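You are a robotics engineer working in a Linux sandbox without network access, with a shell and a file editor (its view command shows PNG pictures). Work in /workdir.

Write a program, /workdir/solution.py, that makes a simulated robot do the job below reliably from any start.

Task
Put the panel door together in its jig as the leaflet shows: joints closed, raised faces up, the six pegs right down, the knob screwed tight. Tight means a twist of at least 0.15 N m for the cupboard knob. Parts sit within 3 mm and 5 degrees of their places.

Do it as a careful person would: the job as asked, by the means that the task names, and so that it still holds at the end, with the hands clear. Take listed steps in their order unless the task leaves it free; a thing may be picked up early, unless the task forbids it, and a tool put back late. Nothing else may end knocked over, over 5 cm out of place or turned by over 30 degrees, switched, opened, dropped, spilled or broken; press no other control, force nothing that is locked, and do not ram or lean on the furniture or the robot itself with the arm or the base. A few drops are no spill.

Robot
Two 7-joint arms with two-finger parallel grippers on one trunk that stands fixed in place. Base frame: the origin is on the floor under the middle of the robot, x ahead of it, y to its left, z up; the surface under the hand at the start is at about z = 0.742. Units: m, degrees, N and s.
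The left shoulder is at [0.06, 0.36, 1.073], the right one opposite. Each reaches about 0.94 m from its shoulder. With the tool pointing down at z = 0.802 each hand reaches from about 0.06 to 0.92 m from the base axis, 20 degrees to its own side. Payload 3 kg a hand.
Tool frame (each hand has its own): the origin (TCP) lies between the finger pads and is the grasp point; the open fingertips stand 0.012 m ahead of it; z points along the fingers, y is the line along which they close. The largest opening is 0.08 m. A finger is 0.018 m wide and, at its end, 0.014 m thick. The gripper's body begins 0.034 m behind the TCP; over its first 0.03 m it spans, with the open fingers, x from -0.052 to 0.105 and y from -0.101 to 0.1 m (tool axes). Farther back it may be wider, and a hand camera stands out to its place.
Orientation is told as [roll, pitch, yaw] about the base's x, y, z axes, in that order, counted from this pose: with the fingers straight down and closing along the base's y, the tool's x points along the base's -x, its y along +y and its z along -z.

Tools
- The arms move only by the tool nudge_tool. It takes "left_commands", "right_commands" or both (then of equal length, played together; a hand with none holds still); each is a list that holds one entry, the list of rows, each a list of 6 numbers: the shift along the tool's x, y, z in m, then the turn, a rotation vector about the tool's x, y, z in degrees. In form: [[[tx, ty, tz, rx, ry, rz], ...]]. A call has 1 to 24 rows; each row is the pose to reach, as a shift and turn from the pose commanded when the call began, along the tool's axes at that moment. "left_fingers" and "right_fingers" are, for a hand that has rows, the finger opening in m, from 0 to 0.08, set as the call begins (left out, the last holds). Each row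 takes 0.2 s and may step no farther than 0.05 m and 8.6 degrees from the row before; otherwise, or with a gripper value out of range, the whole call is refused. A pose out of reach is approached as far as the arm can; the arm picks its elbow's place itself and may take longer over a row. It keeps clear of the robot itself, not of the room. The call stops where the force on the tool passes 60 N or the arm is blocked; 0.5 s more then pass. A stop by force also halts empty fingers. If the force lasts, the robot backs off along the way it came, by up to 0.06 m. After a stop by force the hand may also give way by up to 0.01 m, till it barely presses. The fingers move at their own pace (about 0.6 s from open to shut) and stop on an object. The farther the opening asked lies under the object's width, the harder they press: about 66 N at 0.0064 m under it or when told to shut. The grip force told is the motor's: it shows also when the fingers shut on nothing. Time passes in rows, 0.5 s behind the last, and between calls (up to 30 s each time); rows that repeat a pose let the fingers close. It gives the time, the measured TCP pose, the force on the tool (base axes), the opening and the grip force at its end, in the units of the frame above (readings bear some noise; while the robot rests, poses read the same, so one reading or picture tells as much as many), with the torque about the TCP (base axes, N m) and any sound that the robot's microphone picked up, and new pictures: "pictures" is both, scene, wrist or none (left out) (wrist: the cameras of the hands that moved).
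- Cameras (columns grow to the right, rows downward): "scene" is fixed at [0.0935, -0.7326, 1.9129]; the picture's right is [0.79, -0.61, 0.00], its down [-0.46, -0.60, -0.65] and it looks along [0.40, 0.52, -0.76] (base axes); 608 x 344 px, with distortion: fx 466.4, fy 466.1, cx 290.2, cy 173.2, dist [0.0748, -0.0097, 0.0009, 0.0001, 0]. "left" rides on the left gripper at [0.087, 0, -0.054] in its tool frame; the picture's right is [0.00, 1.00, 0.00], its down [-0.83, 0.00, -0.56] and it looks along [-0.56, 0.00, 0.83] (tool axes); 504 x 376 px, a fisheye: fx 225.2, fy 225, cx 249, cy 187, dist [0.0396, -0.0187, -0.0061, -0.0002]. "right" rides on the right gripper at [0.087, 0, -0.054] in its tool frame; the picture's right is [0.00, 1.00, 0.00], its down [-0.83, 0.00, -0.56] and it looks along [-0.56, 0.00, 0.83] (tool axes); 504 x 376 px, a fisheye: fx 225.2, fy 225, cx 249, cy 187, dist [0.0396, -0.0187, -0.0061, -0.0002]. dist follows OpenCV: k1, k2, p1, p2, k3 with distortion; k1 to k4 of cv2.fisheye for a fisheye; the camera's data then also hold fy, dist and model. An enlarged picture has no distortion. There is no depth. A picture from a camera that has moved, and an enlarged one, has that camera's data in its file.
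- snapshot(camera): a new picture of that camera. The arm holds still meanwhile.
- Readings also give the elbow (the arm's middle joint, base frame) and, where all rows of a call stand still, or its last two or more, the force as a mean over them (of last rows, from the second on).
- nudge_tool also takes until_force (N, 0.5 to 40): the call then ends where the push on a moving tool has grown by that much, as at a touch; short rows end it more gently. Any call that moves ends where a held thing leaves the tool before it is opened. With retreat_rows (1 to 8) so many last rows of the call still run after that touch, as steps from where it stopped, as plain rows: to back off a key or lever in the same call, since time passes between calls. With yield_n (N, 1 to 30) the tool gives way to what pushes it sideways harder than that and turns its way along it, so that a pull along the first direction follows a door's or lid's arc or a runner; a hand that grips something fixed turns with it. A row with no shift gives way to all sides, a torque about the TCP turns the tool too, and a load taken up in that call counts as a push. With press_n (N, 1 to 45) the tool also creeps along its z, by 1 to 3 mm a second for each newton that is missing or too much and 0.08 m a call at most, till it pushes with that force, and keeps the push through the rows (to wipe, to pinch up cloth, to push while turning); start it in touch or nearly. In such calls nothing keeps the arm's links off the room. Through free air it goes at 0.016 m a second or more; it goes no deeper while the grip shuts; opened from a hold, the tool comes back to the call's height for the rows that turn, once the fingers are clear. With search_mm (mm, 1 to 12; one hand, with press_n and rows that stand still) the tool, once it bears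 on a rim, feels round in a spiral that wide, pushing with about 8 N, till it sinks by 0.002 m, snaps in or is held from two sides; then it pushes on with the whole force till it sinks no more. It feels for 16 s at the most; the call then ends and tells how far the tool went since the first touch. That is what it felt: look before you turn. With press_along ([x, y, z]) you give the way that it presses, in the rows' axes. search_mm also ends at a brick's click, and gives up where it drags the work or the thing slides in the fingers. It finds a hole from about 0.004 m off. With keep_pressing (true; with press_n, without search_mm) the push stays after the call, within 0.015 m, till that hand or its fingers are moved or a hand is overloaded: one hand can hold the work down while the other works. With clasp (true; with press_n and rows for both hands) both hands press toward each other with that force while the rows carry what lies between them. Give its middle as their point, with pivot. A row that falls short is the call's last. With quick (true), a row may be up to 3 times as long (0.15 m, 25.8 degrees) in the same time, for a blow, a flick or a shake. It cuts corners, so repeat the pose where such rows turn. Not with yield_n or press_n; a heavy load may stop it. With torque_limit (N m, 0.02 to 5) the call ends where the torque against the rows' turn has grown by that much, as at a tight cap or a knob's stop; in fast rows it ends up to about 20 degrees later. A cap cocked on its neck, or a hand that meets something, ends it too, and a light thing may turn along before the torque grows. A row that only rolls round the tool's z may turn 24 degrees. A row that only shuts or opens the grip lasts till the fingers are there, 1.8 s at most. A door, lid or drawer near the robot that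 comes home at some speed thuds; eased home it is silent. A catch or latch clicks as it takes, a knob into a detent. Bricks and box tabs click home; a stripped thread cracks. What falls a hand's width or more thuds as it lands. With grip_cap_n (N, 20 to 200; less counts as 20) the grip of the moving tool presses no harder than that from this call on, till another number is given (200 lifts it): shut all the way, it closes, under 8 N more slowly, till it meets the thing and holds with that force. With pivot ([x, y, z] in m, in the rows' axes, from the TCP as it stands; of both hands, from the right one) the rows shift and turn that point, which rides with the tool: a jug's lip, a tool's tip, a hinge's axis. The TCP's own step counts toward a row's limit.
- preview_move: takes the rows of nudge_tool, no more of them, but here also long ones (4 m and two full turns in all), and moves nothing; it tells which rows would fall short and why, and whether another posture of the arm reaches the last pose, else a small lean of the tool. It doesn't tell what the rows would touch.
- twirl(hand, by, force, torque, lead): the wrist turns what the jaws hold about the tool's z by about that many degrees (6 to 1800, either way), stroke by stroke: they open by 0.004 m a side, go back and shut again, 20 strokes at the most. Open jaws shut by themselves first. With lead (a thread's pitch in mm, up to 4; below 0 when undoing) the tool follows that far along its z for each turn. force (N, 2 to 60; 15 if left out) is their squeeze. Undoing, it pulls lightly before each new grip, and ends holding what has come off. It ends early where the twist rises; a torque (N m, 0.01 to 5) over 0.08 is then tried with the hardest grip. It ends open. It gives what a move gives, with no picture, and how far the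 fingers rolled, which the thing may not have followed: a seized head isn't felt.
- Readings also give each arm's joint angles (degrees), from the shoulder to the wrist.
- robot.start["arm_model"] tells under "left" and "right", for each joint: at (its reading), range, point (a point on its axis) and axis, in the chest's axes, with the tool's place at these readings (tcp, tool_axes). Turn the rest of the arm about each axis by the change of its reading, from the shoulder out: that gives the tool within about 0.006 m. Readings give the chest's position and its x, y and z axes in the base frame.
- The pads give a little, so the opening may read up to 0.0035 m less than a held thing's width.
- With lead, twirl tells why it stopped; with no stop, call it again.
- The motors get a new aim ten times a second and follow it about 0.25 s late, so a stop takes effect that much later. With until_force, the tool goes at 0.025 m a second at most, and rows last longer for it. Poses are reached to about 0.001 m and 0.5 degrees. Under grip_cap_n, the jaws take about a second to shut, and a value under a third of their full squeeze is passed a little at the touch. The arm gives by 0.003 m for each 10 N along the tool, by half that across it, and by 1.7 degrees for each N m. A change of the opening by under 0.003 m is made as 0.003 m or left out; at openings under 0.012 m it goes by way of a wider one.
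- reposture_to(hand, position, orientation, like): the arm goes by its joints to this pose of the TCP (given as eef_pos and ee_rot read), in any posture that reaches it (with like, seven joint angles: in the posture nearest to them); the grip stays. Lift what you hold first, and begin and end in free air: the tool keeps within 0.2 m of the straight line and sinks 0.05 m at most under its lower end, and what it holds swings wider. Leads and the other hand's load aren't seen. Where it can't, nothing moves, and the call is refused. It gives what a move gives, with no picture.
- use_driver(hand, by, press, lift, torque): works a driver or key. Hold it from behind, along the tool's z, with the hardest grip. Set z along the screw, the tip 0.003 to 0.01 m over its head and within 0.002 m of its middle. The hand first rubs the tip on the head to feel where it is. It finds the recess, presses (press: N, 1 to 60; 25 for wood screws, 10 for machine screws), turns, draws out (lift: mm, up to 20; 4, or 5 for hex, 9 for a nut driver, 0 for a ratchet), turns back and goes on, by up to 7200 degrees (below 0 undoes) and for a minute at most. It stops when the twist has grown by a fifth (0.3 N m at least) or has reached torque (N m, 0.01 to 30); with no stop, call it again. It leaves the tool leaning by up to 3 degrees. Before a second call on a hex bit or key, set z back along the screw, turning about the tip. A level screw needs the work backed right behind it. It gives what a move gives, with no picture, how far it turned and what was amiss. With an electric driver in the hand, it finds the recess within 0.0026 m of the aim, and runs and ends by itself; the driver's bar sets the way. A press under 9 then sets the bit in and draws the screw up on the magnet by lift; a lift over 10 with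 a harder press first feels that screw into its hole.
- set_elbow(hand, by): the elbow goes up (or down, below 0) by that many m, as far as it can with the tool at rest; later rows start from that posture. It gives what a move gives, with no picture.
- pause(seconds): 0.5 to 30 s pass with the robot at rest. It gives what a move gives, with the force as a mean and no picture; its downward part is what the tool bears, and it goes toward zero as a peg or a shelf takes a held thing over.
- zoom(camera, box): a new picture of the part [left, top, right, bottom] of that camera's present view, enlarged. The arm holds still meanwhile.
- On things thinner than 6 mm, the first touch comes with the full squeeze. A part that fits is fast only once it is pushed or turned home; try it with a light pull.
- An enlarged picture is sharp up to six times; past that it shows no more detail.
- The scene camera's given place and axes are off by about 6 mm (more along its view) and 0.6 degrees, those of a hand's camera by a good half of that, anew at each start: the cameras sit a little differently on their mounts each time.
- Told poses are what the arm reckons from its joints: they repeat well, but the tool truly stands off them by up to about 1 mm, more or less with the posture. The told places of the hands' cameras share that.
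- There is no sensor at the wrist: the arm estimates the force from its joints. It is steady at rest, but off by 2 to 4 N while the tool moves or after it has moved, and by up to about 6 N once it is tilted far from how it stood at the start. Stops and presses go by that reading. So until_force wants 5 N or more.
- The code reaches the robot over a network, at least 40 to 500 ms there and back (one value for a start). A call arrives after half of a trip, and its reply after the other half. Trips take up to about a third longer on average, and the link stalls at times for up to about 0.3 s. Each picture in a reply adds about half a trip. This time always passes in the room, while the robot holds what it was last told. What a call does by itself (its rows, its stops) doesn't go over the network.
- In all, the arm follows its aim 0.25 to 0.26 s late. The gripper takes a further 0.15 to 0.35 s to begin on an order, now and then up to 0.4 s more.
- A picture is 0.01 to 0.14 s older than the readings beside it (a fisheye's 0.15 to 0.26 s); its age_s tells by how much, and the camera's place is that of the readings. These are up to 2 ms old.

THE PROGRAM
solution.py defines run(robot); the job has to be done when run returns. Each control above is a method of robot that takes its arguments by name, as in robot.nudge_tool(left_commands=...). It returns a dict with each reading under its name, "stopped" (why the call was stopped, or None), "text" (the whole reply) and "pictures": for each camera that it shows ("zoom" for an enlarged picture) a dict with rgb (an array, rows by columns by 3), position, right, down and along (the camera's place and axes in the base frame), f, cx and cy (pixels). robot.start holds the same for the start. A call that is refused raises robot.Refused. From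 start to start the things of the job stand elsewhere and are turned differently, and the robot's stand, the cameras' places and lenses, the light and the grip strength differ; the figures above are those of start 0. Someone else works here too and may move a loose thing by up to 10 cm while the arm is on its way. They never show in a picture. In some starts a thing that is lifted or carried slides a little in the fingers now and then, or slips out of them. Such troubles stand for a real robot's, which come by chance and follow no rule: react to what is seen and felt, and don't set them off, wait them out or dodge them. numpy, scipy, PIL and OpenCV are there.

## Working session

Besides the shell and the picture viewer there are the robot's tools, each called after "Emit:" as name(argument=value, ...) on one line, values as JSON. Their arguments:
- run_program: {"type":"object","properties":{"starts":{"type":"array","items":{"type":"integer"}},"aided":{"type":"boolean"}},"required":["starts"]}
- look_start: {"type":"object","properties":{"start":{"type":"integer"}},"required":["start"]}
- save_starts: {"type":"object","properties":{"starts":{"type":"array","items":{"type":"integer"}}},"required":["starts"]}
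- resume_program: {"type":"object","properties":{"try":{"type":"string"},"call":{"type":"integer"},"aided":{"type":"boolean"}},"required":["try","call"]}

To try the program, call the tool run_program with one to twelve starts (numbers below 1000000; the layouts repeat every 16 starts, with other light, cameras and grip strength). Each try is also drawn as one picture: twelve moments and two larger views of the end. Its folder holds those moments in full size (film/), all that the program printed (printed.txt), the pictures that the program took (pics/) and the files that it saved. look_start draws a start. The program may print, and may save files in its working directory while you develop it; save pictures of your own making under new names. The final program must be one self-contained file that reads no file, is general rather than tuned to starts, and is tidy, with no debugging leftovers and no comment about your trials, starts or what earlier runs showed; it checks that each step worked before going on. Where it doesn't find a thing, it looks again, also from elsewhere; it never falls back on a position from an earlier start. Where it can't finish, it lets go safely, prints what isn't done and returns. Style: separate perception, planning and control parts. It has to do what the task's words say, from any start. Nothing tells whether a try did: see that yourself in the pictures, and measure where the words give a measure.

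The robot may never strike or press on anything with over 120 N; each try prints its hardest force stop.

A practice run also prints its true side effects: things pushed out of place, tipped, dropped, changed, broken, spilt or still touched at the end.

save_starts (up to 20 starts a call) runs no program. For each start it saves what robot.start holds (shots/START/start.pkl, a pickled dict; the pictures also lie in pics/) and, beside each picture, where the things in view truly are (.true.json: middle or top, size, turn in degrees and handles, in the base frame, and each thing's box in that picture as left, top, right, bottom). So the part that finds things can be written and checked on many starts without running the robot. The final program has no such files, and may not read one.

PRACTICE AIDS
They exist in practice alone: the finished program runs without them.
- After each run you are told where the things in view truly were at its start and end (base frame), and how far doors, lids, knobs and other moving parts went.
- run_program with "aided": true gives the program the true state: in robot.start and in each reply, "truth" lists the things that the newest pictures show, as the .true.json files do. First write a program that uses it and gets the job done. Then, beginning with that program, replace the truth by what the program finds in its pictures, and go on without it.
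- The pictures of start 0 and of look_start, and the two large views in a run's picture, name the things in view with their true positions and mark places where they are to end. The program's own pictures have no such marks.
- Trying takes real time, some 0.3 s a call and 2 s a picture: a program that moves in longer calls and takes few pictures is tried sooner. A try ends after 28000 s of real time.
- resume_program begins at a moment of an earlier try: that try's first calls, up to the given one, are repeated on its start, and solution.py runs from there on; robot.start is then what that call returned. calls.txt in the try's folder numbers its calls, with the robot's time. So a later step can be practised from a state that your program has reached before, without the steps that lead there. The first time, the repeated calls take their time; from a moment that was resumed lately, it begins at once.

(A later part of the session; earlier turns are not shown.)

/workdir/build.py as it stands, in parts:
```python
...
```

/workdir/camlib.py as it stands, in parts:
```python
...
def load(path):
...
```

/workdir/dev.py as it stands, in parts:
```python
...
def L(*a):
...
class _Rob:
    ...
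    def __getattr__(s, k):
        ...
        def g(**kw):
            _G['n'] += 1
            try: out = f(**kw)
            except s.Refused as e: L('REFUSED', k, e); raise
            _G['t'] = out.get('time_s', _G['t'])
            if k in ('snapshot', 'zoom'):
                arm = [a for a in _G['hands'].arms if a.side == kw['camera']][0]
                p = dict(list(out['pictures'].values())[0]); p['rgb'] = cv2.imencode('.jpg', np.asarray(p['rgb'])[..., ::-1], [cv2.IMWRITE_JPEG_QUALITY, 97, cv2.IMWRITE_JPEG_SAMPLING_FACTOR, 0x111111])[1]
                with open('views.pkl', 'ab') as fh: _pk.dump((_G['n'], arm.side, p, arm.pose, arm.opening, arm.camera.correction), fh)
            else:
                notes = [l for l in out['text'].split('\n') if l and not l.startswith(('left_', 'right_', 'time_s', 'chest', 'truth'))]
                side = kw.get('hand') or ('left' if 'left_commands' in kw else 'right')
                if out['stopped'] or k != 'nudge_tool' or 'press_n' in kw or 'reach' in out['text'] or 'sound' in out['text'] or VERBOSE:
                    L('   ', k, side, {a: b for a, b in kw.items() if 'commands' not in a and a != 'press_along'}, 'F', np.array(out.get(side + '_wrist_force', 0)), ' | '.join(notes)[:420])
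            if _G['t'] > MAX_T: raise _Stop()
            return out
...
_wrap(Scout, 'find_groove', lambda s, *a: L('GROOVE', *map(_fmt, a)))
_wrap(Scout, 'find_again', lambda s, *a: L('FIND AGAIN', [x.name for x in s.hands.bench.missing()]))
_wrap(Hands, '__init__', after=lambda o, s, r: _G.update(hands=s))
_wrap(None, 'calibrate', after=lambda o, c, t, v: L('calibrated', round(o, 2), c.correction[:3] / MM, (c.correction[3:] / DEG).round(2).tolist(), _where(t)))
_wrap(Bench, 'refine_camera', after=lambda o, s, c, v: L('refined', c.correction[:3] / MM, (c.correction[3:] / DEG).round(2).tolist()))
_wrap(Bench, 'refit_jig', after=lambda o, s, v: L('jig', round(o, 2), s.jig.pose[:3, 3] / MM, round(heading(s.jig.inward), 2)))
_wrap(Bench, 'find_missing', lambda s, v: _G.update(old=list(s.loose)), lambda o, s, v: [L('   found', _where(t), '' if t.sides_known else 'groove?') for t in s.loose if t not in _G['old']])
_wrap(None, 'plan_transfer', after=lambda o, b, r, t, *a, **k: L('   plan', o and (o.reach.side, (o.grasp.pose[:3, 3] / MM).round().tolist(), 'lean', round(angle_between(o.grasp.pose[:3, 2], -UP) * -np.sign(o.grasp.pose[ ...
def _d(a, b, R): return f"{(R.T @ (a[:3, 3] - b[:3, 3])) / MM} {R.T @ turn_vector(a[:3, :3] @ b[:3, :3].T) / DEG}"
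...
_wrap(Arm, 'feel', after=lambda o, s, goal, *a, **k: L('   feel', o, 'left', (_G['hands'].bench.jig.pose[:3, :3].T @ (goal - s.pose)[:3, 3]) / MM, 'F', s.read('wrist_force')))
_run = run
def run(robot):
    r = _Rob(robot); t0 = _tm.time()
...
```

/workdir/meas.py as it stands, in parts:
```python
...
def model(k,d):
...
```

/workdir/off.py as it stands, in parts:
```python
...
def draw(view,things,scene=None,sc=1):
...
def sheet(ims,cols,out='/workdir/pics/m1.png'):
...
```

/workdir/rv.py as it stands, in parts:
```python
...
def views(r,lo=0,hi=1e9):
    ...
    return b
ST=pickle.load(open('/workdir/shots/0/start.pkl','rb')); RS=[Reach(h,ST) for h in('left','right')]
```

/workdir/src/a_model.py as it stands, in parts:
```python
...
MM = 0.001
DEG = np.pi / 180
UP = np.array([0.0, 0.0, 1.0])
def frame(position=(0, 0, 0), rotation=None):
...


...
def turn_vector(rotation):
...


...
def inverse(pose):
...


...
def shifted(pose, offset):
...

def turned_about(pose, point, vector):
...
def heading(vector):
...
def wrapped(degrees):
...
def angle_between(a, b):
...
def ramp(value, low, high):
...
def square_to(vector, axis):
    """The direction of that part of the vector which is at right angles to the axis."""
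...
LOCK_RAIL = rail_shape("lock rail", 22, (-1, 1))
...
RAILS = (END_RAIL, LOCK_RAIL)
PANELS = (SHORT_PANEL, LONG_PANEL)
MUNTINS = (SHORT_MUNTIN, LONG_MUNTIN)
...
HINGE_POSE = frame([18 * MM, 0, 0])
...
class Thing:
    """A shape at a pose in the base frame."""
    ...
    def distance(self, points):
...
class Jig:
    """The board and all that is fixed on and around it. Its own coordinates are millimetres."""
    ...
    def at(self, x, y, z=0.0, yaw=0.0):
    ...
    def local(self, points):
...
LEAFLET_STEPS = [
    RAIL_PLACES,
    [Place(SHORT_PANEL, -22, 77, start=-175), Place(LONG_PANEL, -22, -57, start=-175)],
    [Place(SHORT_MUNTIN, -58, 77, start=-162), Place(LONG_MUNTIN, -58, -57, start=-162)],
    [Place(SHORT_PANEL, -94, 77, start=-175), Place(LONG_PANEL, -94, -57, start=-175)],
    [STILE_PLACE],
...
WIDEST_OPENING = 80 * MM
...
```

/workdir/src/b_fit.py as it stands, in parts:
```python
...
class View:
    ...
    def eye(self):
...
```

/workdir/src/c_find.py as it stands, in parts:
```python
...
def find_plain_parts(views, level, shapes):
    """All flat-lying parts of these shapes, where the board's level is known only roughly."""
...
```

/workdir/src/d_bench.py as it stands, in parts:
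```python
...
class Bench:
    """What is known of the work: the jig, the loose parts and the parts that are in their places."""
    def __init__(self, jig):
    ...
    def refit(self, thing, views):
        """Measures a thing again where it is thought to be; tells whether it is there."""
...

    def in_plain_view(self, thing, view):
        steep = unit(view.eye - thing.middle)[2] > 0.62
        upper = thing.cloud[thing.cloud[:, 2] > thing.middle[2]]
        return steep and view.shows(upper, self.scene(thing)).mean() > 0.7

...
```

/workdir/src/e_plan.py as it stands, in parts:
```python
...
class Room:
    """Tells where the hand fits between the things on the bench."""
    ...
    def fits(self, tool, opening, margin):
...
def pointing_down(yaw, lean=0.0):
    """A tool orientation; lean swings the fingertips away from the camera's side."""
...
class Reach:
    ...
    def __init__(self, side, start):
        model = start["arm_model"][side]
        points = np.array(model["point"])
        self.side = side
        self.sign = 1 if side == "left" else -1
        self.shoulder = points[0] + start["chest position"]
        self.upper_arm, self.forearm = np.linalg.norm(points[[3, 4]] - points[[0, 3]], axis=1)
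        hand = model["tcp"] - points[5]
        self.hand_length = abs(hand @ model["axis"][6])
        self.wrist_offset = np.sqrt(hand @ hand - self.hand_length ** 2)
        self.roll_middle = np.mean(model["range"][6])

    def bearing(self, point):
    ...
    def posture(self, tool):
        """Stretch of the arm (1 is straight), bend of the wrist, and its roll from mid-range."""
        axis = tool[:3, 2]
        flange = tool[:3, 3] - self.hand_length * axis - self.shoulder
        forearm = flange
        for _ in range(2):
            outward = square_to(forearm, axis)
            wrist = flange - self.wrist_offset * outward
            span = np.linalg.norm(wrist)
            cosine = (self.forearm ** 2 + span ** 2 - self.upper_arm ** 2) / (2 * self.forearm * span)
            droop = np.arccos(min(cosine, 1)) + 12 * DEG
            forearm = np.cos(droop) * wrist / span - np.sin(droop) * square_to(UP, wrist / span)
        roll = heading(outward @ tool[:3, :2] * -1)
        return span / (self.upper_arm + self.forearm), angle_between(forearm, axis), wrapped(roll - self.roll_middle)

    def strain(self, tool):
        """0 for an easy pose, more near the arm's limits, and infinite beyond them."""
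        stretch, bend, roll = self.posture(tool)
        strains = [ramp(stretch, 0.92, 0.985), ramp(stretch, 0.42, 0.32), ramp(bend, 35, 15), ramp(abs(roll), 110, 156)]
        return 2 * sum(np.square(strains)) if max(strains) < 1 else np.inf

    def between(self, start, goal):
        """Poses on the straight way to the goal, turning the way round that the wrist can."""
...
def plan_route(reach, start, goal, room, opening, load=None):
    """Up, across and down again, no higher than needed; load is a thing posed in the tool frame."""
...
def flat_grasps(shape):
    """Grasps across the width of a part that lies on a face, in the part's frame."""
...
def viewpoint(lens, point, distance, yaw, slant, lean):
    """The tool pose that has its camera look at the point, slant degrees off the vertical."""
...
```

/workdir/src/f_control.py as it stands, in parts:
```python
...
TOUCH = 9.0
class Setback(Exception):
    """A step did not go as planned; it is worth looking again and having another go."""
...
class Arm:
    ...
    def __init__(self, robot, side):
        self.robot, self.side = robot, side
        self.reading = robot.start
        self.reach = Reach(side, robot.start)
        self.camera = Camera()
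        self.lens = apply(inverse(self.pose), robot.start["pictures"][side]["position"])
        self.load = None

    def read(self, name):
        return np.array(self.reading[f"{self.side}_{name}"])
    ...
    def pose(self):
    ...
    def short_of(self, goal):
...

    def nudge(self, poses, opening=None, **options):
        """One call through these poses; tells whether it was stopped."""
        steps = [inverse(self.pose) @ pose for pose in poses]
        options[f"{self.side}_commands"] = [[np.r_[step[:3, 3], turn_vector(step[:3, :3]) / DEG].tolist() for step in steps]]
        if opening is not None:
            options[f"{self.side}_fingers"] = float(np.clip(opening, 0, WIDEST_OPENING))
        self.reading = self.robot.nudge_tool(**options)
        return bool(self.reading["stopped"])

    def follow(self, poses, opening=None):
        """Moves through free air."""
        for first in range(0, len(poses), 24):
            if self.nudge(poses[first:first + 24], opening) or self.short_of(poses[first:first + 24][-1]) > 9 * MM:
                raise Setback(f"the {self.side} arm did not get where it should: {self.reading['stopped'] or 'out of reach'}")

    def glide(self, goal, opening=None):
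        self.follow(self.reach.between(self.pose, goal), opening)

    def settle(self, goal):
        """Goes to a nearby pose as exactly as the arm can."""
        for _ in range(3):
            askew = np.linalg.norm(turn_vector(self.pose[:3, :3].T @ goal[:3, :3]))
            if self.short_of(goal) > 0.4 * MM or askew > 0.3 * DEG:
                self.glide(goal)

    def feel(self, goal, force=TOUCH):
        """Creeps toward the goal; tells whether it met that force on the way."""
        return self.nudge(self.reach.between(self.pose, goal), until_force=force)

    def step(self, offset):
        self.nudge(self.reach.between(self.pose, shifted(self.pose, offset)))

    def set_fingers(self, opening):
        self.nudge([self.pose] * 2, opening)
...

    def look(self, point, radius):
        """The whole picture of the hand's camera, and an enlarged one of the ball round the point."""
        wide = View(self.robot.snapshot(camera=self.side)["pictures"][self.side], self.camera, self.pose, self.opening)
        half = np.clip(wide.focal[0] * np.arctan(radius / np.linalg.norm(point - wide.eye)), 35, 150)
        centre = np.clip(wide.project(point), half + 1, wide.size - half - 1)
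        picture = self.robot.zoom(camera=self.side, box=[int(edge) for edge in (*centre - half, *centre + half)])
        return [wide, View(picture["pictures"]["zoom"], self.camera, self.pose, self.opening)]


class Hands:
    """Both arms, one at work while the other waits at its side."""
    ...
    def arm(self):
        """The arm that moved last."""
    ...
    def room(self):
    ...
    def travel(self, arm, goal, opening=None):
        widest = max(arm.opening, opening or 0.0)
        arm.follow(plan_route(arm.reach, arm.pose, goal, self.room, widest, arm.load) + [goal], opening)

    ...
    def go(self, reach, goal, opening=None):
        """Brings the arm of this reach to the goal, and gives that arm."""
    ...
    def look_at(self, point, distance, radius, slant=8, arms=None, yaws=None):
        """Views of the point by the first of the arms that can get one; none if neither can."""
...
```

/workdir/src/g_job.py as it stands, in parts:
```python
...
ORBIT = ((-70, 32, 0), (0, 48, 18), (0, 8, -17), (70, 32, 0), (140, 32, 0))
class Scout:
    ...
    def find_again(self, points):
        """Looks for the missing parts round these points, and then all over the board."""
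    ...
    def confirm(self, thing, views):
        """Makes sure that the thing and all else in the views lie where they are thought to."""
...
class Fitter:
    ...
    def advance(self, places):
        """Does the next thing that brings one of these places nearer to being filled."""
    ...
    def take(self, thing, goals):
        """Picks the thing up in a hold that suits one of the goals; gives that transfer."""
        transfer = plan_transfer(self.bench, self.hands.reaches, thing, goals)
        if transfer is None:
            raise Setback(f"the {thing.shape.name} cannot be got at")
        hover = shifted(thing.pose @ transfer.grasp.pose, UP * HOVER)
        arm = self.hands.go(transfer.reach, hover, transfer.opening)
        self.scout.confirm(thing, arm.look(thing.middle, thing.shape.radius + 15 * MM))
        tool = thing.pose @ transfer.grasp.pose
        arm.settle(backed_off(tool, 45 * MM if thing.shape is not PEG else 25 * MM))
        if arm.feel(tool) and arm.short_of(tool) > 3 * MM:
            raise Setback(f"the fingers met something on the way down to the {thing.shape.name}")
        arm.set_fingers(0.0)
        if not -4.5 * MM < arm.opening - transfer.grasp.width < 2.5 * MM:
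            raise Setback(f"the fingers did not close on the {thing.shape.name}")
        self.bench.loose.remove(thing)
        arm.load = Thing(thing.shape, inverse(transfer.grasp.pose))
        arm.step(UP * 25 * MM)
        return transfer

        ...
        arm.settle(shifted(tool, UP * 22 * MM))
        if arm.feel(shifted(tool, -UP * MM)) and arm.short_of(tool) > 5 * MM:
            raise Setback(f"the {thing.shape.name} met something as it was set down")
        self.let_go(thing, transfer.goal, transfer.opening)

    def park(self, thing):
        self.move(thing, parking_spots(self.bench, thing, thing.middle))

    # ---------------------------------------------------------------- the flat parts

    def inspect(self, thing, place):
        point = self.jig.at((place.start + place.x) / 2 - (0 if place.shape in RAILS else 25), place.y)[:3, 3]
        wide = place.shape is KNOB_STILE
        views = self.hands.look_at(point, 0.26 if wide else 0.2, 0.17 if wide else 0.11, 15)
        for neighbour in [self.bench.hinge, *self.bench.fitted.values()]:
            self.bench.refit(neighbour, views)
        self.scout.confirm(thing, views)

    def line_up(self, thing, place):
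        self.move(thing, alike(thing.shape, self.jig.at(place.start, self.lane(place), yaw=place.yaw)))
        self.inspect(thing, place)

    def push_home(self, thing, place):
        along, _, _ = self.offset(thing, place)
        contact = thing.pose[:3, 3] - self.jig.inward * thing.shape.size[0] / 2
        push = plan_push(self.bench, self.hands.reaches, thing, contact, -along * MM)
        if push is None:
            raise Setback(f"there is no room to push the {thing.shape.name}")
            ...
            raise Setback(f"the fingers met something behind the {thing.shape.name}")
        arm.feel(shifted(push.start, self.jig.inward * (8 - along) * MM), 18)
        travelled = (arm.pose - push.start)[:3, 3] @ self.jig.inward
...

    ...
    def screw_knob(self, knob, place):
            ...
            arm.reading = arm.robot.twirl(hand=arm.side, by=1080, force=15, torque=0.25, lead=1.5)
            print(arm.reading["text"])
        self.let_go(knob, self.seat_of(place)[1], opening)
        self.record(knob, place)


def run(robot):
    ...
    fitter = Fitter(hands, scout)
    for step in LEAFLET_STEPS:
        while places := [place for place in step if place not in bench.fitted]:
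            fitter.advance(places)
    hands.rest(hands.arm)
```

```bash
cd /workdir && python - <<'E'
s=open('src/e_plan.py').read()
a=s.index("        forearm = flange\n"); b=s.index("    def strain")
s=s[:a]+'''        outward = square_to(flange, axis)
        wrist = flange - self.wrist_offset * outward
        span = np.linalg.norm(wrist)
        cosine = (self.forearm ** 2 + span ** 2 - self.upper_arm ** 2) / (2 * self.forearm * span)
        bend = angle_between(wrist / span, axis) - np.arccos(min(cosine, 1)) / DEG
        roll = heading(-outward @ tool[:3, :2])
        return span / (self.upper_arm + self.forearm), bend, wrapped(roll - self.roll_middle)

'''+s[b:]
s=s.replace("ramp(bend, 35, 15)","ramp(bend, 15, -10)")
open('src/e_plan.py','w').write(s)
s=open('src/f_control.py').read()
a=s.index("    def follow"); b=s.index("    def glide")
s=s[:a]+'''    def follow(self, poses, opening=None):
        """Moves through free air."""
        for first in range(0, len(poses), 23):
            rows = poses[max(first - 1, 0):first + 23]
            if self.nudge(rows, opening) or self.short_of(rows[-1]) > 9 * MM or self.askew_to(rows[-1]) > 4:
                raise Setback(f"the {self.side} arm did not get where it should: {self.reading['stopped'] or 'out of reach'}")

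'''+s[b:]
s=s.replace('''            askew = np.linalg.norm(turn_vector(self.pose[:3, :3].T @ goal[:3, :3]))
            if self.short_of(goal) > 0.4 * MM or askew > 0.3 * DEG:''','''            if self.short_of(goal) > 0.4 * MM or self.askew_to(goal) > 0.3:''')
s=s.replace('''    def nudge(''','''    def askew_to(self, goal):
        return np.linalg.norm(turn_vector(self.pose[:3, :3].T @ goal[:3, :3])) / DEG

    def nudge(''')
open('src/f_control.py','w').write(s)
E
python build.py dev stop=5
```

```text
(no output)
```

Emit:
run_program(starts=[0], aided=true)

```text
start 0: the program ran to its end; ended at 64 s after 39 calls; force stops 0; side effects: none; picture: runs/011_start0/film.png
truly, at the start (base frame, m): knob stile middle [0.475, 0.079, 0.769], turned -91.0 degrees; end rail middle [0.653, 0.515, 0.764], turned 83.0 degrees; lock rail middle [0.577, 0.168, 0.764], turned -38.0 degrees; end rail middle [0.54, 0.334, 0.764], turned -116.0 degrees; short raised panel middle [0.718, -0.153, 0.763], turned -91.0 degrees; short raised panel middle [0.59, -0.12, 0.763], turned -47.0 degrees; short muntin middle [0.491, -0.264, 0.764], turned 150.0 degrees; long raised panel middle [0.753, -0.291, 0.763], turned 25.0 degrees; long raised panel middle [0.626, -0.285, 0.763], turned -91.0 degrees; long muntin middle [0.599, -0.021, 0.764], turned 167.0 degrees; drawbore peg middle [0.705, 0.421, 0.776], turned -91.0 degrees; drawbore peg middle [0.704, 0.379, 0.776], turned -91.0 degrees; drawbore peg middle [0.703, 0.302, 0.774], turned -112.0 degrees; drawbore peg middle [0.772, 0.495, 0.774], turned 20.0 degrees; drawbore peg middle [0.746, 0.378, 0.776], turned -91.0 degrees; drawbore peg middle [0.77, 0.32, 0.774], turned 125.0 degrees
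truly, at the end (base frame, m): knob stile middle [0.475, 0.079, 0.769], turned -91.0 degrees; end rail middle [0.653, 0.515, 0.764], turned 83.0 degrees; lock rail middle [0.577, 0.168, 0.764], turned -38.0 degrees; end rail middle [0.54, 0.334, 0.764], turned -116.0 degrees; short raised panel middle [0.718, -0.153, 0.763], turned -91.0 degrees; short raised panel middle [0.59, -0.12, 0.763], turned -47.0 degrees; short muntin middle [0.491, -0.264, 0.764], turned 150.0 degrees; long raised panel middle [0.753, -0.291, 0.763], turned 25.0 degrees; long raised panel middle [0.626, -0.285, 0.763], turned -91.0 degrees; long muntin middle [0.599, -0.021, 0.764], turned 167.0 degrees; drawbore peg middle [0.705, 0.421, 0.776], turned -91.0 degrees; drawbore peg middle [0.704, 0.379, 0.776], turned -91.0 degrees; drawbore peg middle [0.703, 0.302, 0.774], turned -112.0 degrees; drawbore peg middle [0.772, 0.495, 0.774], turned 20.0 degrees; drawbore peg middle [0.746, 0.378, 0.776], turned -91.0 degrees; drawbore peg middle [0.77, 0.32, 0.774], turned 125.0 degrees
n list(hands.arms) for view in self.calibrate(arm)]
                                                           ~~~~~~~~~~~~~~^^^^^
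  File "solution.py", line 1415, in calibrate
    raise Setback(f"the {arm.side} camera cannot be calibrated")
<run_path>.Setback: the right camera cannot be calibrated

fitted 0 calls 39 sim 64 real 42
```

```bash
cd /workdir; cat runs/011_start0/log.txt | cut -c1-260 | head -120
```

```text
[22 35s] calibrated 0.85 [-2.6  1.9 -3.8] [-0.29, -0.01, 0.16] end rail@[-195.4  256.5   -0.2] yaw 154.8 tilt 0 s0.93
[39 64s] Traceback (most recent call last):
  File "solution.py", line 1760, in run
    try: (EXPERIMENT or _run)(r)
         ~~~~~~~~~~~~~~~~~~~~^^^
  File "solution.py", line 1660, in run
    bench = scout.take_stock()
  File "solution.py", line 1377, in take_stock
    orbits = [view for arm in list(hands.arms) for view in self.calibrate(arm)]
                                                           ~~~~~~~~~~~~~~^^^^^
  File "solution.py", line 1415, in calibrate
    raise Setback(f"the {arm.side} camera cannot be calibrated")
<run_path>.Setback: the right camera cannot be calibrated
```

```bash
cd /workdir && python - <<'E'
exec(open('/workdir/rv.py').read())
V=views('011',23,40); ks=list(V); J=Jig(pickle.load(open('data/jigs.pkl','rb'))[0]); b=Bench(J); room=Room(b)
lens=np.array([.087,0,-.054])
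for p in find_plain_parts([V[ks[0]],V[ks[1]]],J.level,RAILS+PANELS+MUNTINS):
    be=RS[1].bearing(p.middle); P=[viewpoint(lens,p.middle,.2,be+y,s,l) for y,s,l in ORBIT]
    print(p.shape.name,round(p.score,2),J.local(p.middle),J.board.distance(p.cloud).max().round(3),np.array([RS[1].strain(q) for q in P]),[bool(room.fits(q,.08,.02)) for q in P],np.array(RS[1].posture(P[1])),np.array(RS[1].posture(P[2])))
E
```

```text
long panel 0.94 [-101.   -367.33    9.54] 0.019 [0.   0.   0.   0.04  inf] [True, True, True, True, True] [ 0.52 16.88 45.  ] [ 0.81 78.53 45.  ]
short panel 0.94 [ -10.29 -233.55    9.12] 0.018 [0.   0.   1.66 0.04  inf] [True, True, True, True, True] [ 0.68 26.9  45.  ] [ 0.98 99.14 45.  ]
short panel 0.91 [-139.56 -202.      8.92] 0.018 [0.   0.   0.   0.04  inf] [True, True, True, True, True] [ 0.53 17.55 45.  ] [ 0.83 79.61 45.  ]
long muntin 0.78 [-132.54 -103.51   10.5 ] 0.02 [0.   0.   0.   0.04  inf] [True, True, True, True, True] [ 0.61 22.09 45.  ] [ 0.9  87.09 45.  ]
short muntin 0.91 [-237.05 -347.62   11.22] 0.021 [0.   1.45 0.   0.05  inf] [True, True, True, True, True] [ 0.34  9.13 45.  ] [ 0.63 67.1  45.  ]
```

```bash
cd /workdir && python - <<'E'
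import pickle
d=pickle.load(open('shots/0/start.pkl','rb'))['arm_model']['right']; print(d['at'],d['range'],d['axis'][6])
s=open('src/e_plan.py').read()
s=s.replace('self.roll_middle = np.mean(model["range"][6])','self.roll_middle = np.mean(model["range"][6]) * -np.sign(hand @ model["axis"][6])')
open('src/e_plan.py','w').write(s)
E
python build.py dev stop=5
```

```text
[32.61, -15.51, 8.55, 130.63, 2.52, 64.72, 39.81] [[-164.0, 164.0], [-99.0, 99.0], [-164.0, 164.0], [6.0, 174.0], [-164.0, 164.0], [-33.0, 179.0], [-209.0, 119.0]] [0.0003, 0.0001, -1.0]
```

Emit:
run_program(starts=[0], aided=true)

```text
start 0: the program ran to its end; ended at 200 s after 112 calls; force stops 0; side effects: none; picture: runs/012_start0/film.png
truly, at the start (base frame, m): knob stile middle [0.475, 0.079, 0.769], turned -91.0 degrees; end rail middle [0.653, 0.515, 0.764], turned 83.0 degrees; lock rail middle [0.577, 0.168, 0.764], turned -38.0 degrees; end rail middle [0.54, 0.334, 0.764], turned -116.0 degrees; short raised panel middle [0.718, -0.153, 0.763], turned -91.0 degrees; short raised panel middle [0.59, -0.12, 0.763], turned -47.0 degrees; short muntin middle [0.491, -0.264, 0.764], turned 150.0 degrees; long raised panel middle [0.753, -0.291, 0.763], turned 25.0 degrees; long raised panel middle [0.626, -0.285, 0.763], turned -91.0 degrees; long muntin middle [0.599, -0.021, 0.764], turned 167.0 degrees; drawbore peg middle [0.705, 0.421, 0.776], turned -91.0 degrees; drawbore peg middle [0.704, 0.379, 0.776], turned -91.0 degrees; drawbore peg middle [0.703, 0.302, 0.774], turned -112.0 degrees; drawbore peg middle [0.772, 0.495, 0.774], turned 20.0 degrees; drawbore peg middle [0.746, 0.378, 0.776], turned -91.0 degrees; drawbore peg middle [0.77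, 0.32, 0.774], turned 125.0 degrees
truly, at the end (base frame, m): knob stile middle [0.478, 0.079, 0.769], turned -91.0 degrees; end rail middle [0.656, 0.515, 0.764], turned 83.0 degrees; lock rail middle [0.676, 0.096, 0.764], turned -91.0 degrees; end rail middle [0.542, 0.334, 0.764], turned -116.0 degrees; short raised panel middle [0.721, -0.153, 0.763], turned -91.0 degrees; short raised panel middle [0.593, -0.12, 0.763], turned -47.0 degrees; short muntin middle [0.493, -0.264, 0.764], turned 150.0 degrees; long raised panel middle [0.756, -0.292, 0.763], turned 25.0 degrees; long raised panel middle [0.629, -0.285, 0.763], turned -91.0 degrees; long muntin middle [0.601, -0.021, 0.764], turned 167.0 degrees; drawbore peg middle [0.708, 0.42, 0.776], turned -91.0 degrees; drawbore peg middle [0.707, 0.378, 0.776], turned -91.0 degrees; drawbore peg middle [0.706, 0.301, 0.774], turned -112.0 degrees; drawbore peg middle [0.775, 0.495, 0.774], turned 20.0 degrees; drawbore peg middle [0.749, 0.378, 0.776], turned -91.0 degrees; drawbore peg middle [0.773, 0.32, 0.774], turned 125.0 degrees
 1495, in advance
    self.push_home(thing, place)
    ~~~~~~~~~~~~~~^^^^^^^^^^^^^^
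  File "solution.py", line 1717, in g
    out = f(*a, **k)
  File "solution.py", line 1609, in push_home
    raise Setback(f"the {thing.shape.name} did not go home")
<run_path>.Setback: the lock rail did not go home

fitted 0 calls 112 sim 199 real 154
```

```bash
cd /workdir; cat runs/012_start0/log.txt | cut -c1-260 | head -120
```

```text
[22 35s] calibrated 0.85 [-3.1  2.3 -4.1] [-0.25, 0.15, -0.07] end rail@[-195.5  256.5   -0.1] yaw 154.9 tilt 0 s0.93
[42 70s] calibrated 0.91 [4.5 6.  1.5] [0.76, -0.1, -0.21] short panel@[ -10.3 -236.1    4.3] yaw -0.2 tilt 0 s0.95
[81 120s] jig 0.62 [731.1  74.5 751.8] -1.02
[81 120s] refined [-2.4  2.3 -3.8] [-0.2, -0.04, 0.09]
[81 120s] refined [3.7 3.5 1.3] [0.1, 0.14, -0.03]
[81 120s] jig 0.9 [730.9  75.2 753.5] -0.96
[81 120s]    found knob stile@[-255.1   -0.2    0. ] yaw -0.0 tilt 0 s0.95 
[81 120s]    found short panel@[  -7.9 -228.5    0. ] yaw -0.1 tilt 0 s0.90 
[81 120s]    found lock rail@[-154.9   90.1    0. ] yaw 52.7 tilt 0 s0.90 
[81 120s]    found long panel@[ -98.1 -362.5    0. ] yaw -0.1 tilt 0 s0.89 
[81 120s]    found short panel@[-136.9 -197.4    0. ] yaw 43.8 tilt 0 s0.89 
[81 120s]    found long muntin@[-130.   -98.3    0. ] yaw 78.4 tilt 0 s0.89 
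[81 120s]    found end rail@[-194.9  256.     0. ] yaw -25.1 tilt 0 s0.89 
[81 120s]    found long panel@[  28.9 -366.7    0. ] yaw -63.8 tilt 0 s0.88 
[81 120s]    found end rail@[-85.3 439.3   0. ] yaw 173.9 tilt 0 s0.84 
[81 120s]    found short muntin@[-234.3 -343.5    0. ] yaw 61.0 tilt 0 s0.83 
[81 120s]    found knob@[-240.2 -197.4    0. ] yaw 1.0 tilt 0 s0.84 
[81 120s]    found peg@[-31.3 226.4   0. ] yaw 1.0 tilt 0 s0.89 
[81 120s]    found peg@[-31.4 303.4   2. ] yaw 1.0 tilt 0 s0.78 
[81 120s]    found peg@[ 35.7 246.5   0. ] yaw 1.0 tilt 0 s0.80 
[81 120s]    found peg@[ 10.6 303.6   2. ] yaw 1.0 tilt 0 s0.77 
[81 120s]    found peg@[-31.5 345.3   2. ] yaw 1.0 tilt 0 s0.78 
[81 120s]    found peg@[ 34.3 421.5   0. ] yaw 1.0 tilt 0 s0.84 
[81 120s] LINE_UP lock rail@[-154.9   90.1    0. ] yaw 52.7 tilt 0 s0.90 ->(-58,20)
[81 120s]    plan ('left', [0.0, 0.0, 15.0], 'lean', 0, 'open', 58, 'goal', [-90.0, 20.0, 0.0])
[84 157s]    refit lock rail@[-154.8   90.4    0. ] yaw 52.7 tilt 0 s0.92 moved [0.1 0.4 0. ] [ 0.  0. -0.]
[88 163s]    feel False left [-0.3  0.3  0.9] F [ 0.6 -0.4  2.1]
[93 169s]    in hand [-0.4  0.4 -1.8] [ 0.1 -1.  -0.4] 0.57 width 44.1
[95 173s]     nudge_tool left {'until_force': 9.0} F [ 0.  -0.7  1.8] left joints allow a turn about the tool's z of: [90.0, -310.0] | stopped in row 1 (left hand): the force on the tool changed by as much as was asked; the commanded pose now lies on the row's
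[95 173s]    feel True left [-0.1  1.1 -3.1] F [ 0.  -0.7  1.8]
[101 184s]    refit lock rail@[-89.3  20.5   0. ] yaw -0.5 tilt 0 s0.91 moved [0.7 0.5 0. ] [ 0.   0.  -0.5]
[101 184s] PUSH_HOME lock rail@[-89.3  20.5   0. ] yaw -0.5 tilt 0 s0.91 ->(-58,20)
[106 192s]    feel False left [ 0.3  1.2 -0.5] F [ 0.3 -0.1  2.9]
[107 195s]    feel False left [4.5 0.  1.1] F [-13.4   1.3   3.7]
[112 199s]    refit hinge stile@[21.8 -0.2  0. ] yaw 0.1 tilt 0 s0.89 moved [ 3.3 -0.7  0. ] [ 0.   0.  -0.1]
[112 199s]    refit short panel@[-133.1 -198.2    0. ] yaw 43.7 tilt 0 s0.88 moved [ 3.8 -0.8  0. ] [ 0.  0. -0.]
[112 199s]    refit long muntin@[-126.6  -99.1    0. ] yaw 78.5 tilt 0 s0.81 moved [ 3.4 -0.8  0. ] [0.  0.  0.1]
[112 199s]    refit peg@[-27.9 226.3   0. ] yaw 1.0 tilt 0 s0.90 moved [ 3.3 -0.1  0. ] [ 0.  0. -0.]
[112 199s]    refit lock rail@[-54.5  20.    0. ] yaw -0.1 tilt 0 s0.86 moved [ 3.5 -0.4  0. ] [0.  0.  0.4]
[112 199s] Traceback (most recent call last):
  File "solution.py", line 1760, in run
    try: (EXPERIMENT or _run)(r)
         ~~~~~~~~~~~~~~~~~~~~^^^
  File "solution.py", line 1664, in run
    fitter.advance(places)
    ~~~~~~~~~~~~~~^^^^^^^^
  File "solution.py", line 1717, in g
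    out = f(*a, **k)
  File "solution.py", line 1495, in advance
    self.push_home(thing, place)
    ~~~~~~~~~~~~~~^^^^^^^^^^^^^^
  File "solution.py", line 1717, in g
    out = f(*a, **k)
  File "solution.py", line 1609, in push_home
    raise Setback(f"the {thing.shape.name} did not go home")
<run_path>.Setback: the lock rail did not go home
```

```bash
cd /workdir && python - <<'E'
exec(open('/workdir/rv.py').read())
V=views('012',83,112); print(list(V))
g=[g for g in flat_grasps(LOCK_RAIL) if g.cost<1.01][0]
t=Thing(LOCK_RAIL,V[92].hand.pose@inverse(g.pose))
sheet([draw(V[92],[t],sc=1.5),draw(V[93],[t],sc=1.5),draw(V[101],[]),draw(V[112],[])],2)
E
```

```text
[83, 84, 92, 93, 100, 101, 111, 112]
```

View /workdir/pics/m1.png

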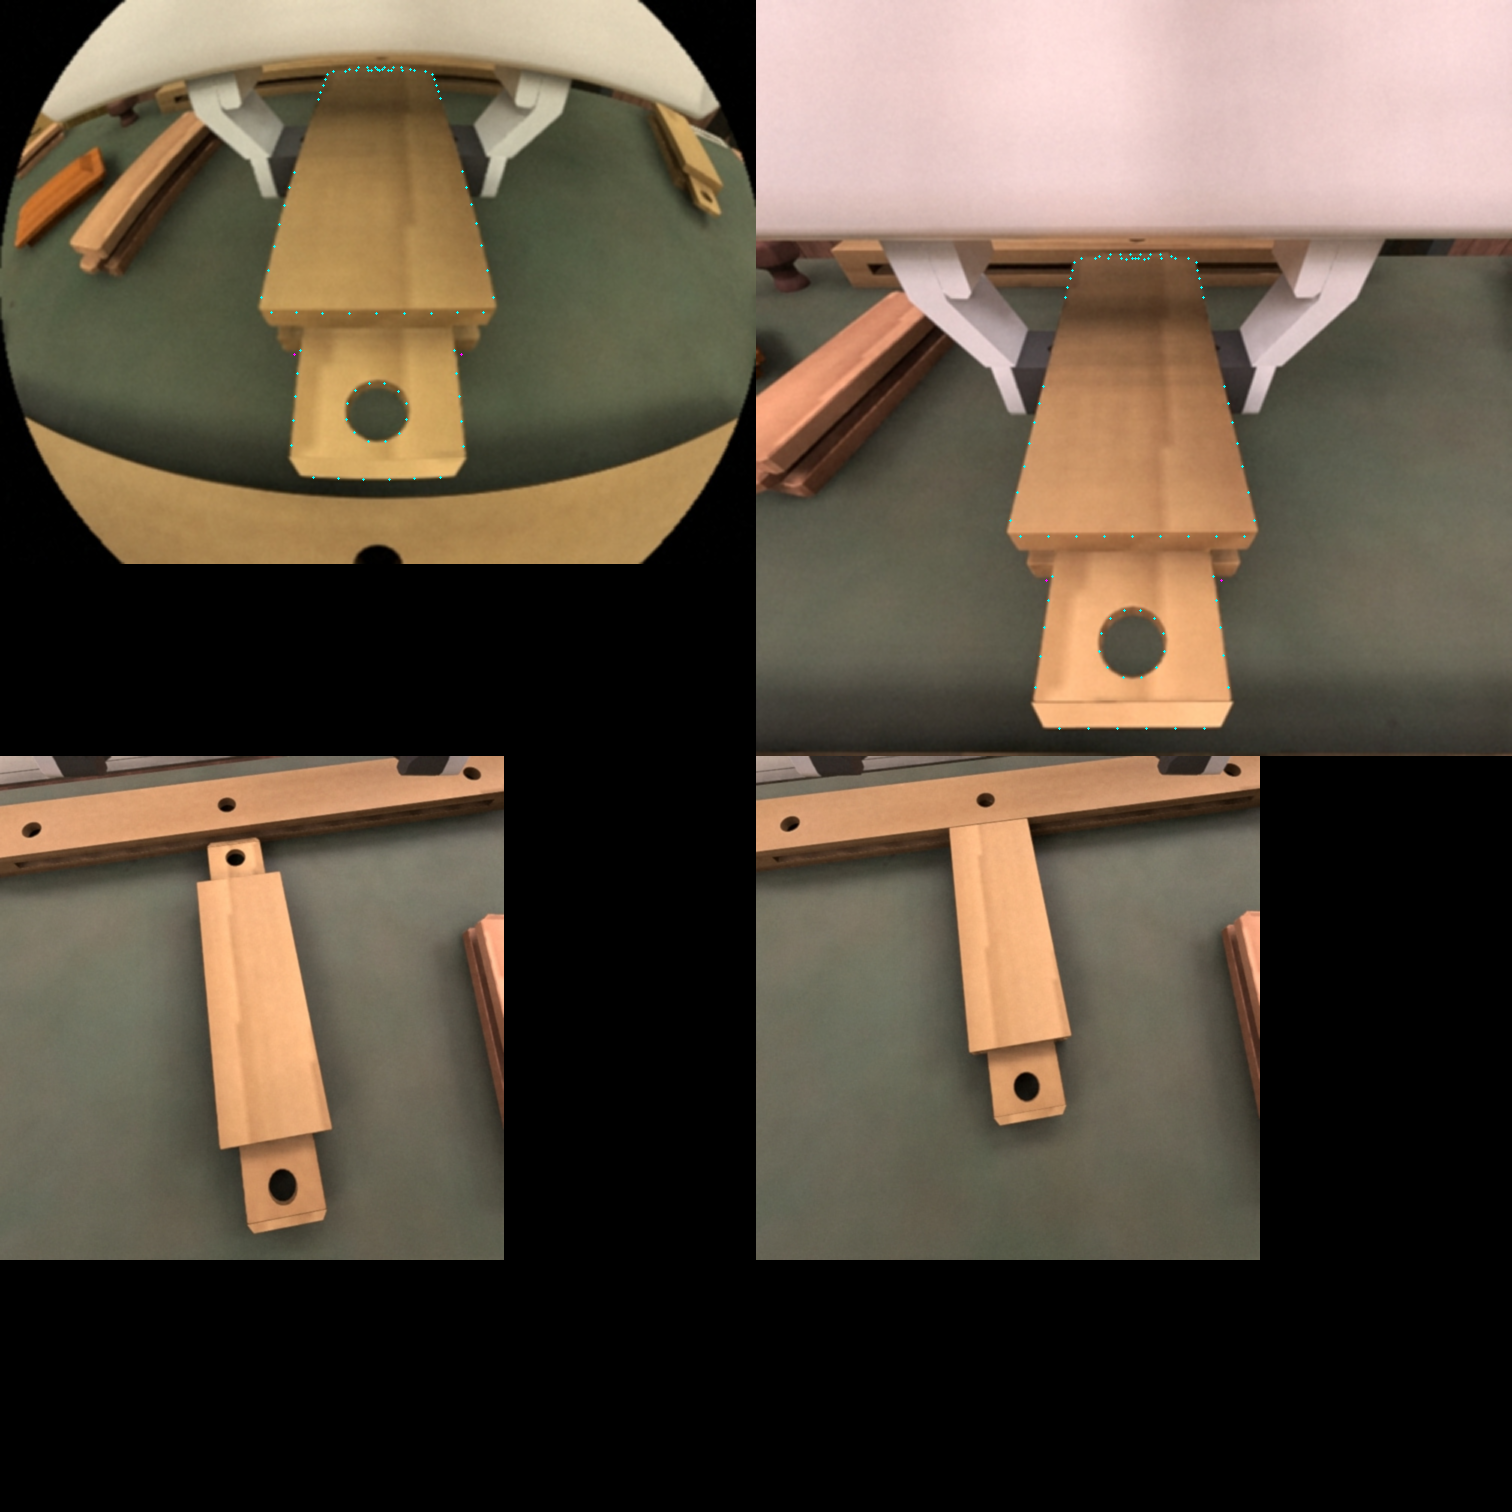

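```bash
cd /workdir && cat > x1.py <<'E'
def EXPERIMENT(r):
    hands=Hands(r); arm=hands.arm
    np.set_printoptions(precision=2)
    for p,yaw in (((0.62,0.10,0.84),0),((0.55,0.0,0.84),-90)):
        hands.go(arm.reach,frame(p,pointing_down(yaw)),0.03)
        cmd=arm.pose
        def mv(d,name,n=1,**o):
            nonlocal cmd
            d=np.array(d)*MM; loc=cmd[:3,:3].T@d
            arm.reading=r.nudge_tool(left_commands=[[[*map(float,loc),0,0,0]]*n],**o); cmd=shifted(cmd,d)
            L(name,d/MM,'err',_d(arm.pose,cmd,np.eye(3)))
        mv((0,0,0),'still'); mv((0,0,0),'still',5)
        mv((0,0,-25),'feel',until_force=9); mv((0,0,0),'still',3); mv((0,0,-5),'feel',until_force=9)
        for d in ((0,1,0),(0,.5,0),(0,-.5,0),(0,-1,0),(1,0,0),(-1,0,0)): mv(d,'plain')
        mv((0,0,-5),'feel',until_force=9)
        mv((0,0,35),'plain'); mv((0,0,-25),'plain'); mv((0,0,-10),'plain'); mv((0,0,35),'plain')
        mv((0,0,-25),'feel',until_force=9);mv((40,0,0),'feel',until_force=9);mv((40,0,0),'feel',until_force=9)
E
python build.py dev exp=x1.py
```

```text
(no output)
```

Emit:
run_program(starts=[0], aided=true)

```text
start 0: the program ran to its end; ended at 61 s after 41 calls; force stops 0; side effects: none; picture: runs/013_start0/film.png
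truly, at the start (base frame, m): knob stile middle [0.475, 0.079, 0.769], turned -91.0 degrees; end rail middle [0.653, 0.515, 0.764], turned 83.0 degrees; lock rail middle [0.577, 0.168, 0.764], turned -38.0 degrees; end rail middle [0.54, 0.334, 0.764], turned -116.0 degrees; short raised panel middle [0.718, -0.153, 0.763], turned -91.0 degrees; short raised panel middle [0.59, -0.12, 0.763], turned -47.0 degrees; short muntin middle [0.491, -0.264, 0.764], turned 150.0 degrees; long raised panel middle [0.753, -0.291, 0.763], turned 25.0 degrees; long raised panel middle [0.626, -0.285, 0.763], turned -91.0 degrees; long muntin middle [0.599, -0.021, 0.764], turned 167.0 degrees; drawbore peg middle [0.705, 0.421, 0.776], turned -91.0 degrees; drawbore peg middle [0.704, 0.379, 0.776], turned -91.0 degrees; drawbore peg middle [0.703, 0.302, 0.774], turned -112.0 degrees; drawbore peg middle [0.772, 0.495, 0.774], turned 20.0 degrees; drawbore peg middle [0.746, 0.378, 0.776], turned -91.0 degrees; drawbore peg middle [0.77, 0.32, 0.774], turned 125.0 degrees
truly, at the end (base frame, m): knob stile middle [0.475, 0.079, 0.769], turned -91.0 degrees; end rail middle [0.653, 0.515, 0.764], turned 83.0 degrees; lock rail middle [0.577, 0.168, 0.764], turned -38.0 degrees; end rail middle [0.54, 0.334, 0.764], turned -116.0 degrees; short raised panel middle [0.718, -0.153, 0.763], turned -91.0 degrees; short raised panel middle [0.59, -0.12, 0.763], turned -47.0 degrees; short muntin middle [0.491, -0.264, 0.764], turned 150.0 degrees; long raised panel middle [0.753, -0.291, 0.763], turned 25.0 degrees; long raised panel middle [0.626, -0.285, 0.763], turned -91.0 degrees; long muntin middle [0.657, -0.051, 0.764], turned 159.0 degrees; drawbore peg middle [0.705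, 0.421, 0.776], turned -91.0 degrees; drawbore peg middle [0.704, 0.379, 0.776], turned -91.0 degrees; drawbore peg middle [0.703, 0.302, 0.774], turned -112.0 degrees; drawbore peg middle [0.772, 0.495, 0.774], turned 20.0 degrees; drawbore peg middle [0.746, 0.378, 0.776], turned -91.0 degrees; drawbore peg middle [0.77, 0.32, 0.774], turned 125.0 degrees
fitted None calls 41 sim 61 real 25
```

```bash
cd /workdir && cat runs/013_start0/log.txt | cut -c1-200
```

```text
[3 9s] still [0. 0. 0.] err [-0.2  0.  -0.2] [-0.  -0.   0.1]
[4 11s] still [0. 0. 0.] err [-0.2  0.  -0.2] [-0.  -0.   0.1]
[5 13s] feel [  0.   0. -25.] err [ 0.1 -0.1  0. ] [0. 0. 0.]
[6 14s] still [0. 0. 0.] err [0.  0.1 0. ] [0. 0. 0.]
[7 15s] feel [ 0.  0. -5.] err [-0.1  0.2 -0.4] [0. 0. 0.]
[8 16s] plain [0. 1. 0.] err [ 0.5  0.2 -0.4] [0. 0. 0.]
[9 17s] plain [0.  0.5 0. ] err [ 0.4 -0.4 -0.4] [0. 0. 0.]
[10 18s] plain [ 0.  -0.5  0. ] err [ 0.5  0.1 -0.4] [0. 0. 0.]
[11 19s] plain [ 0. -1.  0.] err [-0.3  0.1 -0.3] [0. 0. 0.]
[12 20s] plain [1. 0. 0.] err [-0.6 -0.4 -0.3] [0. 0. 0.]
[13 21s] plain [-1.  0.  0.] err [-0.3  0.3 -0.5] [-0.  -0.1  0. ]
[14 22s] feel [ 0.  0. -5.] err [-0.1  0.1 -0.3] [0. 0. 0.]
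[15 23s] plain [ 0.  0. 35.] err [0.2 0.1 0.1] [-0.  -0.1  0.1]
[16 24s] plain [  0.   0. -25.] err [ 0.  -0.3  0. ] [0. 0. 0.]
[17 25s] plain [  0.   0. -10.] err [ 0.4 -0.5  0.2] [-0.  -0.1  0. ]
[18 26s] plain [ 0.  0. 35.] err [0.  0.5 0.1] [-0.  -0.1  0.1]
[19 28s] feel [  0.   0. -25.] err [-0.2  0.   0. ] [0. 0. 0.]
[20 31s] feel [40.  0.  0.] err [-0.2  1.  -0.3] [-0.  -0.   0.1]
[21 33s] feel [40.  0.  0.] err [0.3 0.5 0. ] [-0.  -0.   0.1]
[23 38s] still [0. 0. 0.] err [ 0.   0.  -0.1] [ 0.  -0.   0.1]
[24 40s] still [0. 0. 0.] err [0.1 0.  0. ] [ 0.  -0.   0.1]
[25 42s] feel [  0.   0. -25.] err [-0.5  0.1  0.2] [ 0.  -0.   0.1]
[26 43s] still [0. 0. 0.] err [-0.5  0.1  0.3] [0. 0. 0.]
[27 44s] feel [ 0.  0. -5.] err [-0.1  0.2  0.3] [0. 0. 0.]
[28 45s] plain [0. 1. 0.] err [ 0.4 -0.   0.4] [ 0.  -0.   0.1]
[29 46s] plain [0.  0.5 0. ] err [-0.1 -0.2  0.4] [ 0.  -0.   0.1]
[30 47s] plain [ 0.  -0.5  0. ] err [-0.5  0.3  0.3] [0. 0. 0.]
[31 48s] plain [ 0. -1.  0.] err [ 0.1 -0.1  0.1] [0. 0. 0.]
[32 49s] plain [1. 0. 0.] err [ 0.4 -0.   0.1] [ 0.  -0.   0.1]
[33 50s] plain [-1.  0.  0.] err [-0.2 -0.1  0.3] [0. 0. 0.]
[34 51s] feel [ 0.  0. -5.] err [-0.2 -0.3  0.1] [0. 0. 0.]
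[35 52s] plain [ 0.  0. 35.] err [0.1 0.1 0.2] [ 0.  -0.   0.1]
[36 53s] plain [  0.   0. -25.] err [-0.7 -0.1  0.1] [ 0.  -0.   0.1]
[37 54s] plain [  0.   0. -10.] err [-0.4 -0.  -0.3] [0. 0. 0.]
[38 55s] plain [ 0.  0. 35.] err [-0.6  0.1 -0.3] [ 0.  -0.1  0.1]
[39 56s] feel [  0.   0. -25.] err [-0.5  0.3 -0.3] [ 0.  -0.   0.1]
[40 59s] feel [40.  0.  0.] err [-0.1 -0.1  0.3] [ 0.  -0.   0.1]
[41 61s] feel [40.  0.  0.] err [-1.2 -0.1 -0.5] [0. 0. 0.]
```

```bash
cd /workdir && python - <<'E'
s=open('src/f_control.py').read()
s=s.replace('''        self.load = None

    def read''','''        self.aim = self.pose
        self.load = None

    def read''')
a=s.index("    def nudge("); b=s.index("    def follow")
s=s[:a]+'''    def nudge(self, poses, opening=None, **options):
        """One call through these poses; tells whether it was stopped."""
        steps = [inverse(self.aim) @ pose for pose in poses]
        options[f"{self.side}_commands"] = [[np.r_[step[:3, 3], turn_vector(step[:3, :3]) / DEG].tolist() for step in steps]]
        if opening is not None:
            options[f"{self.side}_fingers"] = float(np.clip(opening, 0, WIDEST_OPENING))
        self.reading = self.robot.nudge_tool(**options)
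        stopped = bool(self.reading["stopped"])
        self.reckon_aim(None if stopped or "press_n" in options else poses[-1])
        return stopped

    def reckon_aim(self, asked):
        """Rows count from the pose last commanded, round which the readings scatter."""
        if asked is None or self.short_of(asked) > 5 * MM or self.askew_to(asked) > 1.5:
            self.aim = self.pose
        else:
            shift = 0.25 * (self.pose - asked)[:3, 3]
            twist = 0.25 * turn_vector(self.pose[:3, :3] @ asked[:3, :3].T)
            self.aim = shifted(turned_about(asked, asked[:3, 3], twist), shift)

'''+s[b:]
a=s.index("    def glide("); b=s.index("    def look(")
s=s[:a]+'''    def glide(self, goal, opening=None):
        self.follow(self.reach.between(self.aim, goal), opening)

    def feel(self, goal, force=TOUCH):
        """Creeps toward the goal; tells whether it met that force on the way."""
        return self.nudge(self.reach.between(self.aim, goal), until_force=force)

    def step(self, offset):
        self.nudge(self.reach.between(self.aim, shifted(self.aim, offset)))

    def set_fingers(self, opening):
        self.nudge([self.aim] * 2, opening)

    def search_down(self, force, width):
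        """Presses down and feels round for a hole."""
        self.nudge([self.aim] * 2, press_n=force, search_mm=width, press_along=(-self.aim[2, :3]).tolist())

'''+s[b:]
s=s.replace("plan_route(arm.reach, arm.pose,","plan_route(arm.reach, arm.aim,")
open('src/f_control.py','w').write(s)

s=open('src/d_bench.py').read()
s=s.replace('''    def in_plain_view''','''    def follow_board(self, views):
        """The board may slide under a push, and takes all that lies on it along."""
        if self.refit(self.hinge, views):
            jig = Jig(self.hinge.pose @ inverse(HINGE_POSE))
            for thing in [*self.loose, *self.fitted.values()]:
                thing.pose = jig.pose @ inverse(self.jig.pose) @ thing.pose
            self.jig = jig

    def in_plain_view''')
open('src/d_bench.py','w').write(s)

s=open('src/g_job.py').read()
s=s.replace("arm.settle(","arm.glide(")
s=s.replace('''hands.bench
        self.jig = self.bench.jig
''','''hands.bench

    @property
    def jig(self):
        return self.bench.jig
''')
a=s.index("    def inspect("); b=s.index("    def line_up(")
s=s[:a]+'''    def inspect(self, thing, place):
        views = self.hands.look_at(self.jig.at(-85, 0.7 * place.y)[:3, 3], 0.25, 0.16)
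        self.bench.follow_board(views)
        for neighbour in self.bench.fitted.values():
            self.bench.refit(neighbour, views)
        self.scout.confirm(thing, views)

'''+s[b:]
s=s.replace("(8 - along) * MM), 18)","(2.5 - along) * MM), 7)")
s=s.replace('''            print(arm.reading["text"])
''','''            arm.reckon_aim(None)
''')
s=s.replace('''            fitter.advance(places)
''','''            try:
                fitter.advance(places)
            except Setback as setback:
                setbacks += 1
                if setbacks > 3:
                    raise
                fitter.recover(setback)
''').replace('''    for step in LEAFLET_STEPS:
''','''    for step in LEAFLET_STEPS:
        setbacks = 0
''')
s=s.replace('''    # ---------------------------------------------------------------- the flat parts''','''    def recover(self, setback):
        arm = self.hands.arm
        arm.load = None
        arm.set_fingers(arm.opening + 8 * MM)
        arm.step(UP * 50 * MM)
        self.scout.find_again([arm.pose[:3, 3]])

    # ---------------------------------------------------------------- the flat parts''')
open('src/g_job.py','w').write(s)
s=open('dev.py').read()
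s=s.replace("_run = run\n","Setback.__init__ = lambda s, m, *a: (L('SETBACK', m), Exception.__init__(s, m, *a))[1]\n_run = run\n")
s=s.replace("('left_', 'right_', 'time_s', 'chest', 'truth')","('left_', 'right_', 'time_s', 'chest', 'truth', 'left joints allow', 'right joints allow')")
s=s.replace("if out['stopped'] or k","if (out['stopped'] and 'as much as was asked' not in out['text']) or k")
open('dev.py','w').write(s)
E
python build.py dev
```

```text
(no output)
```

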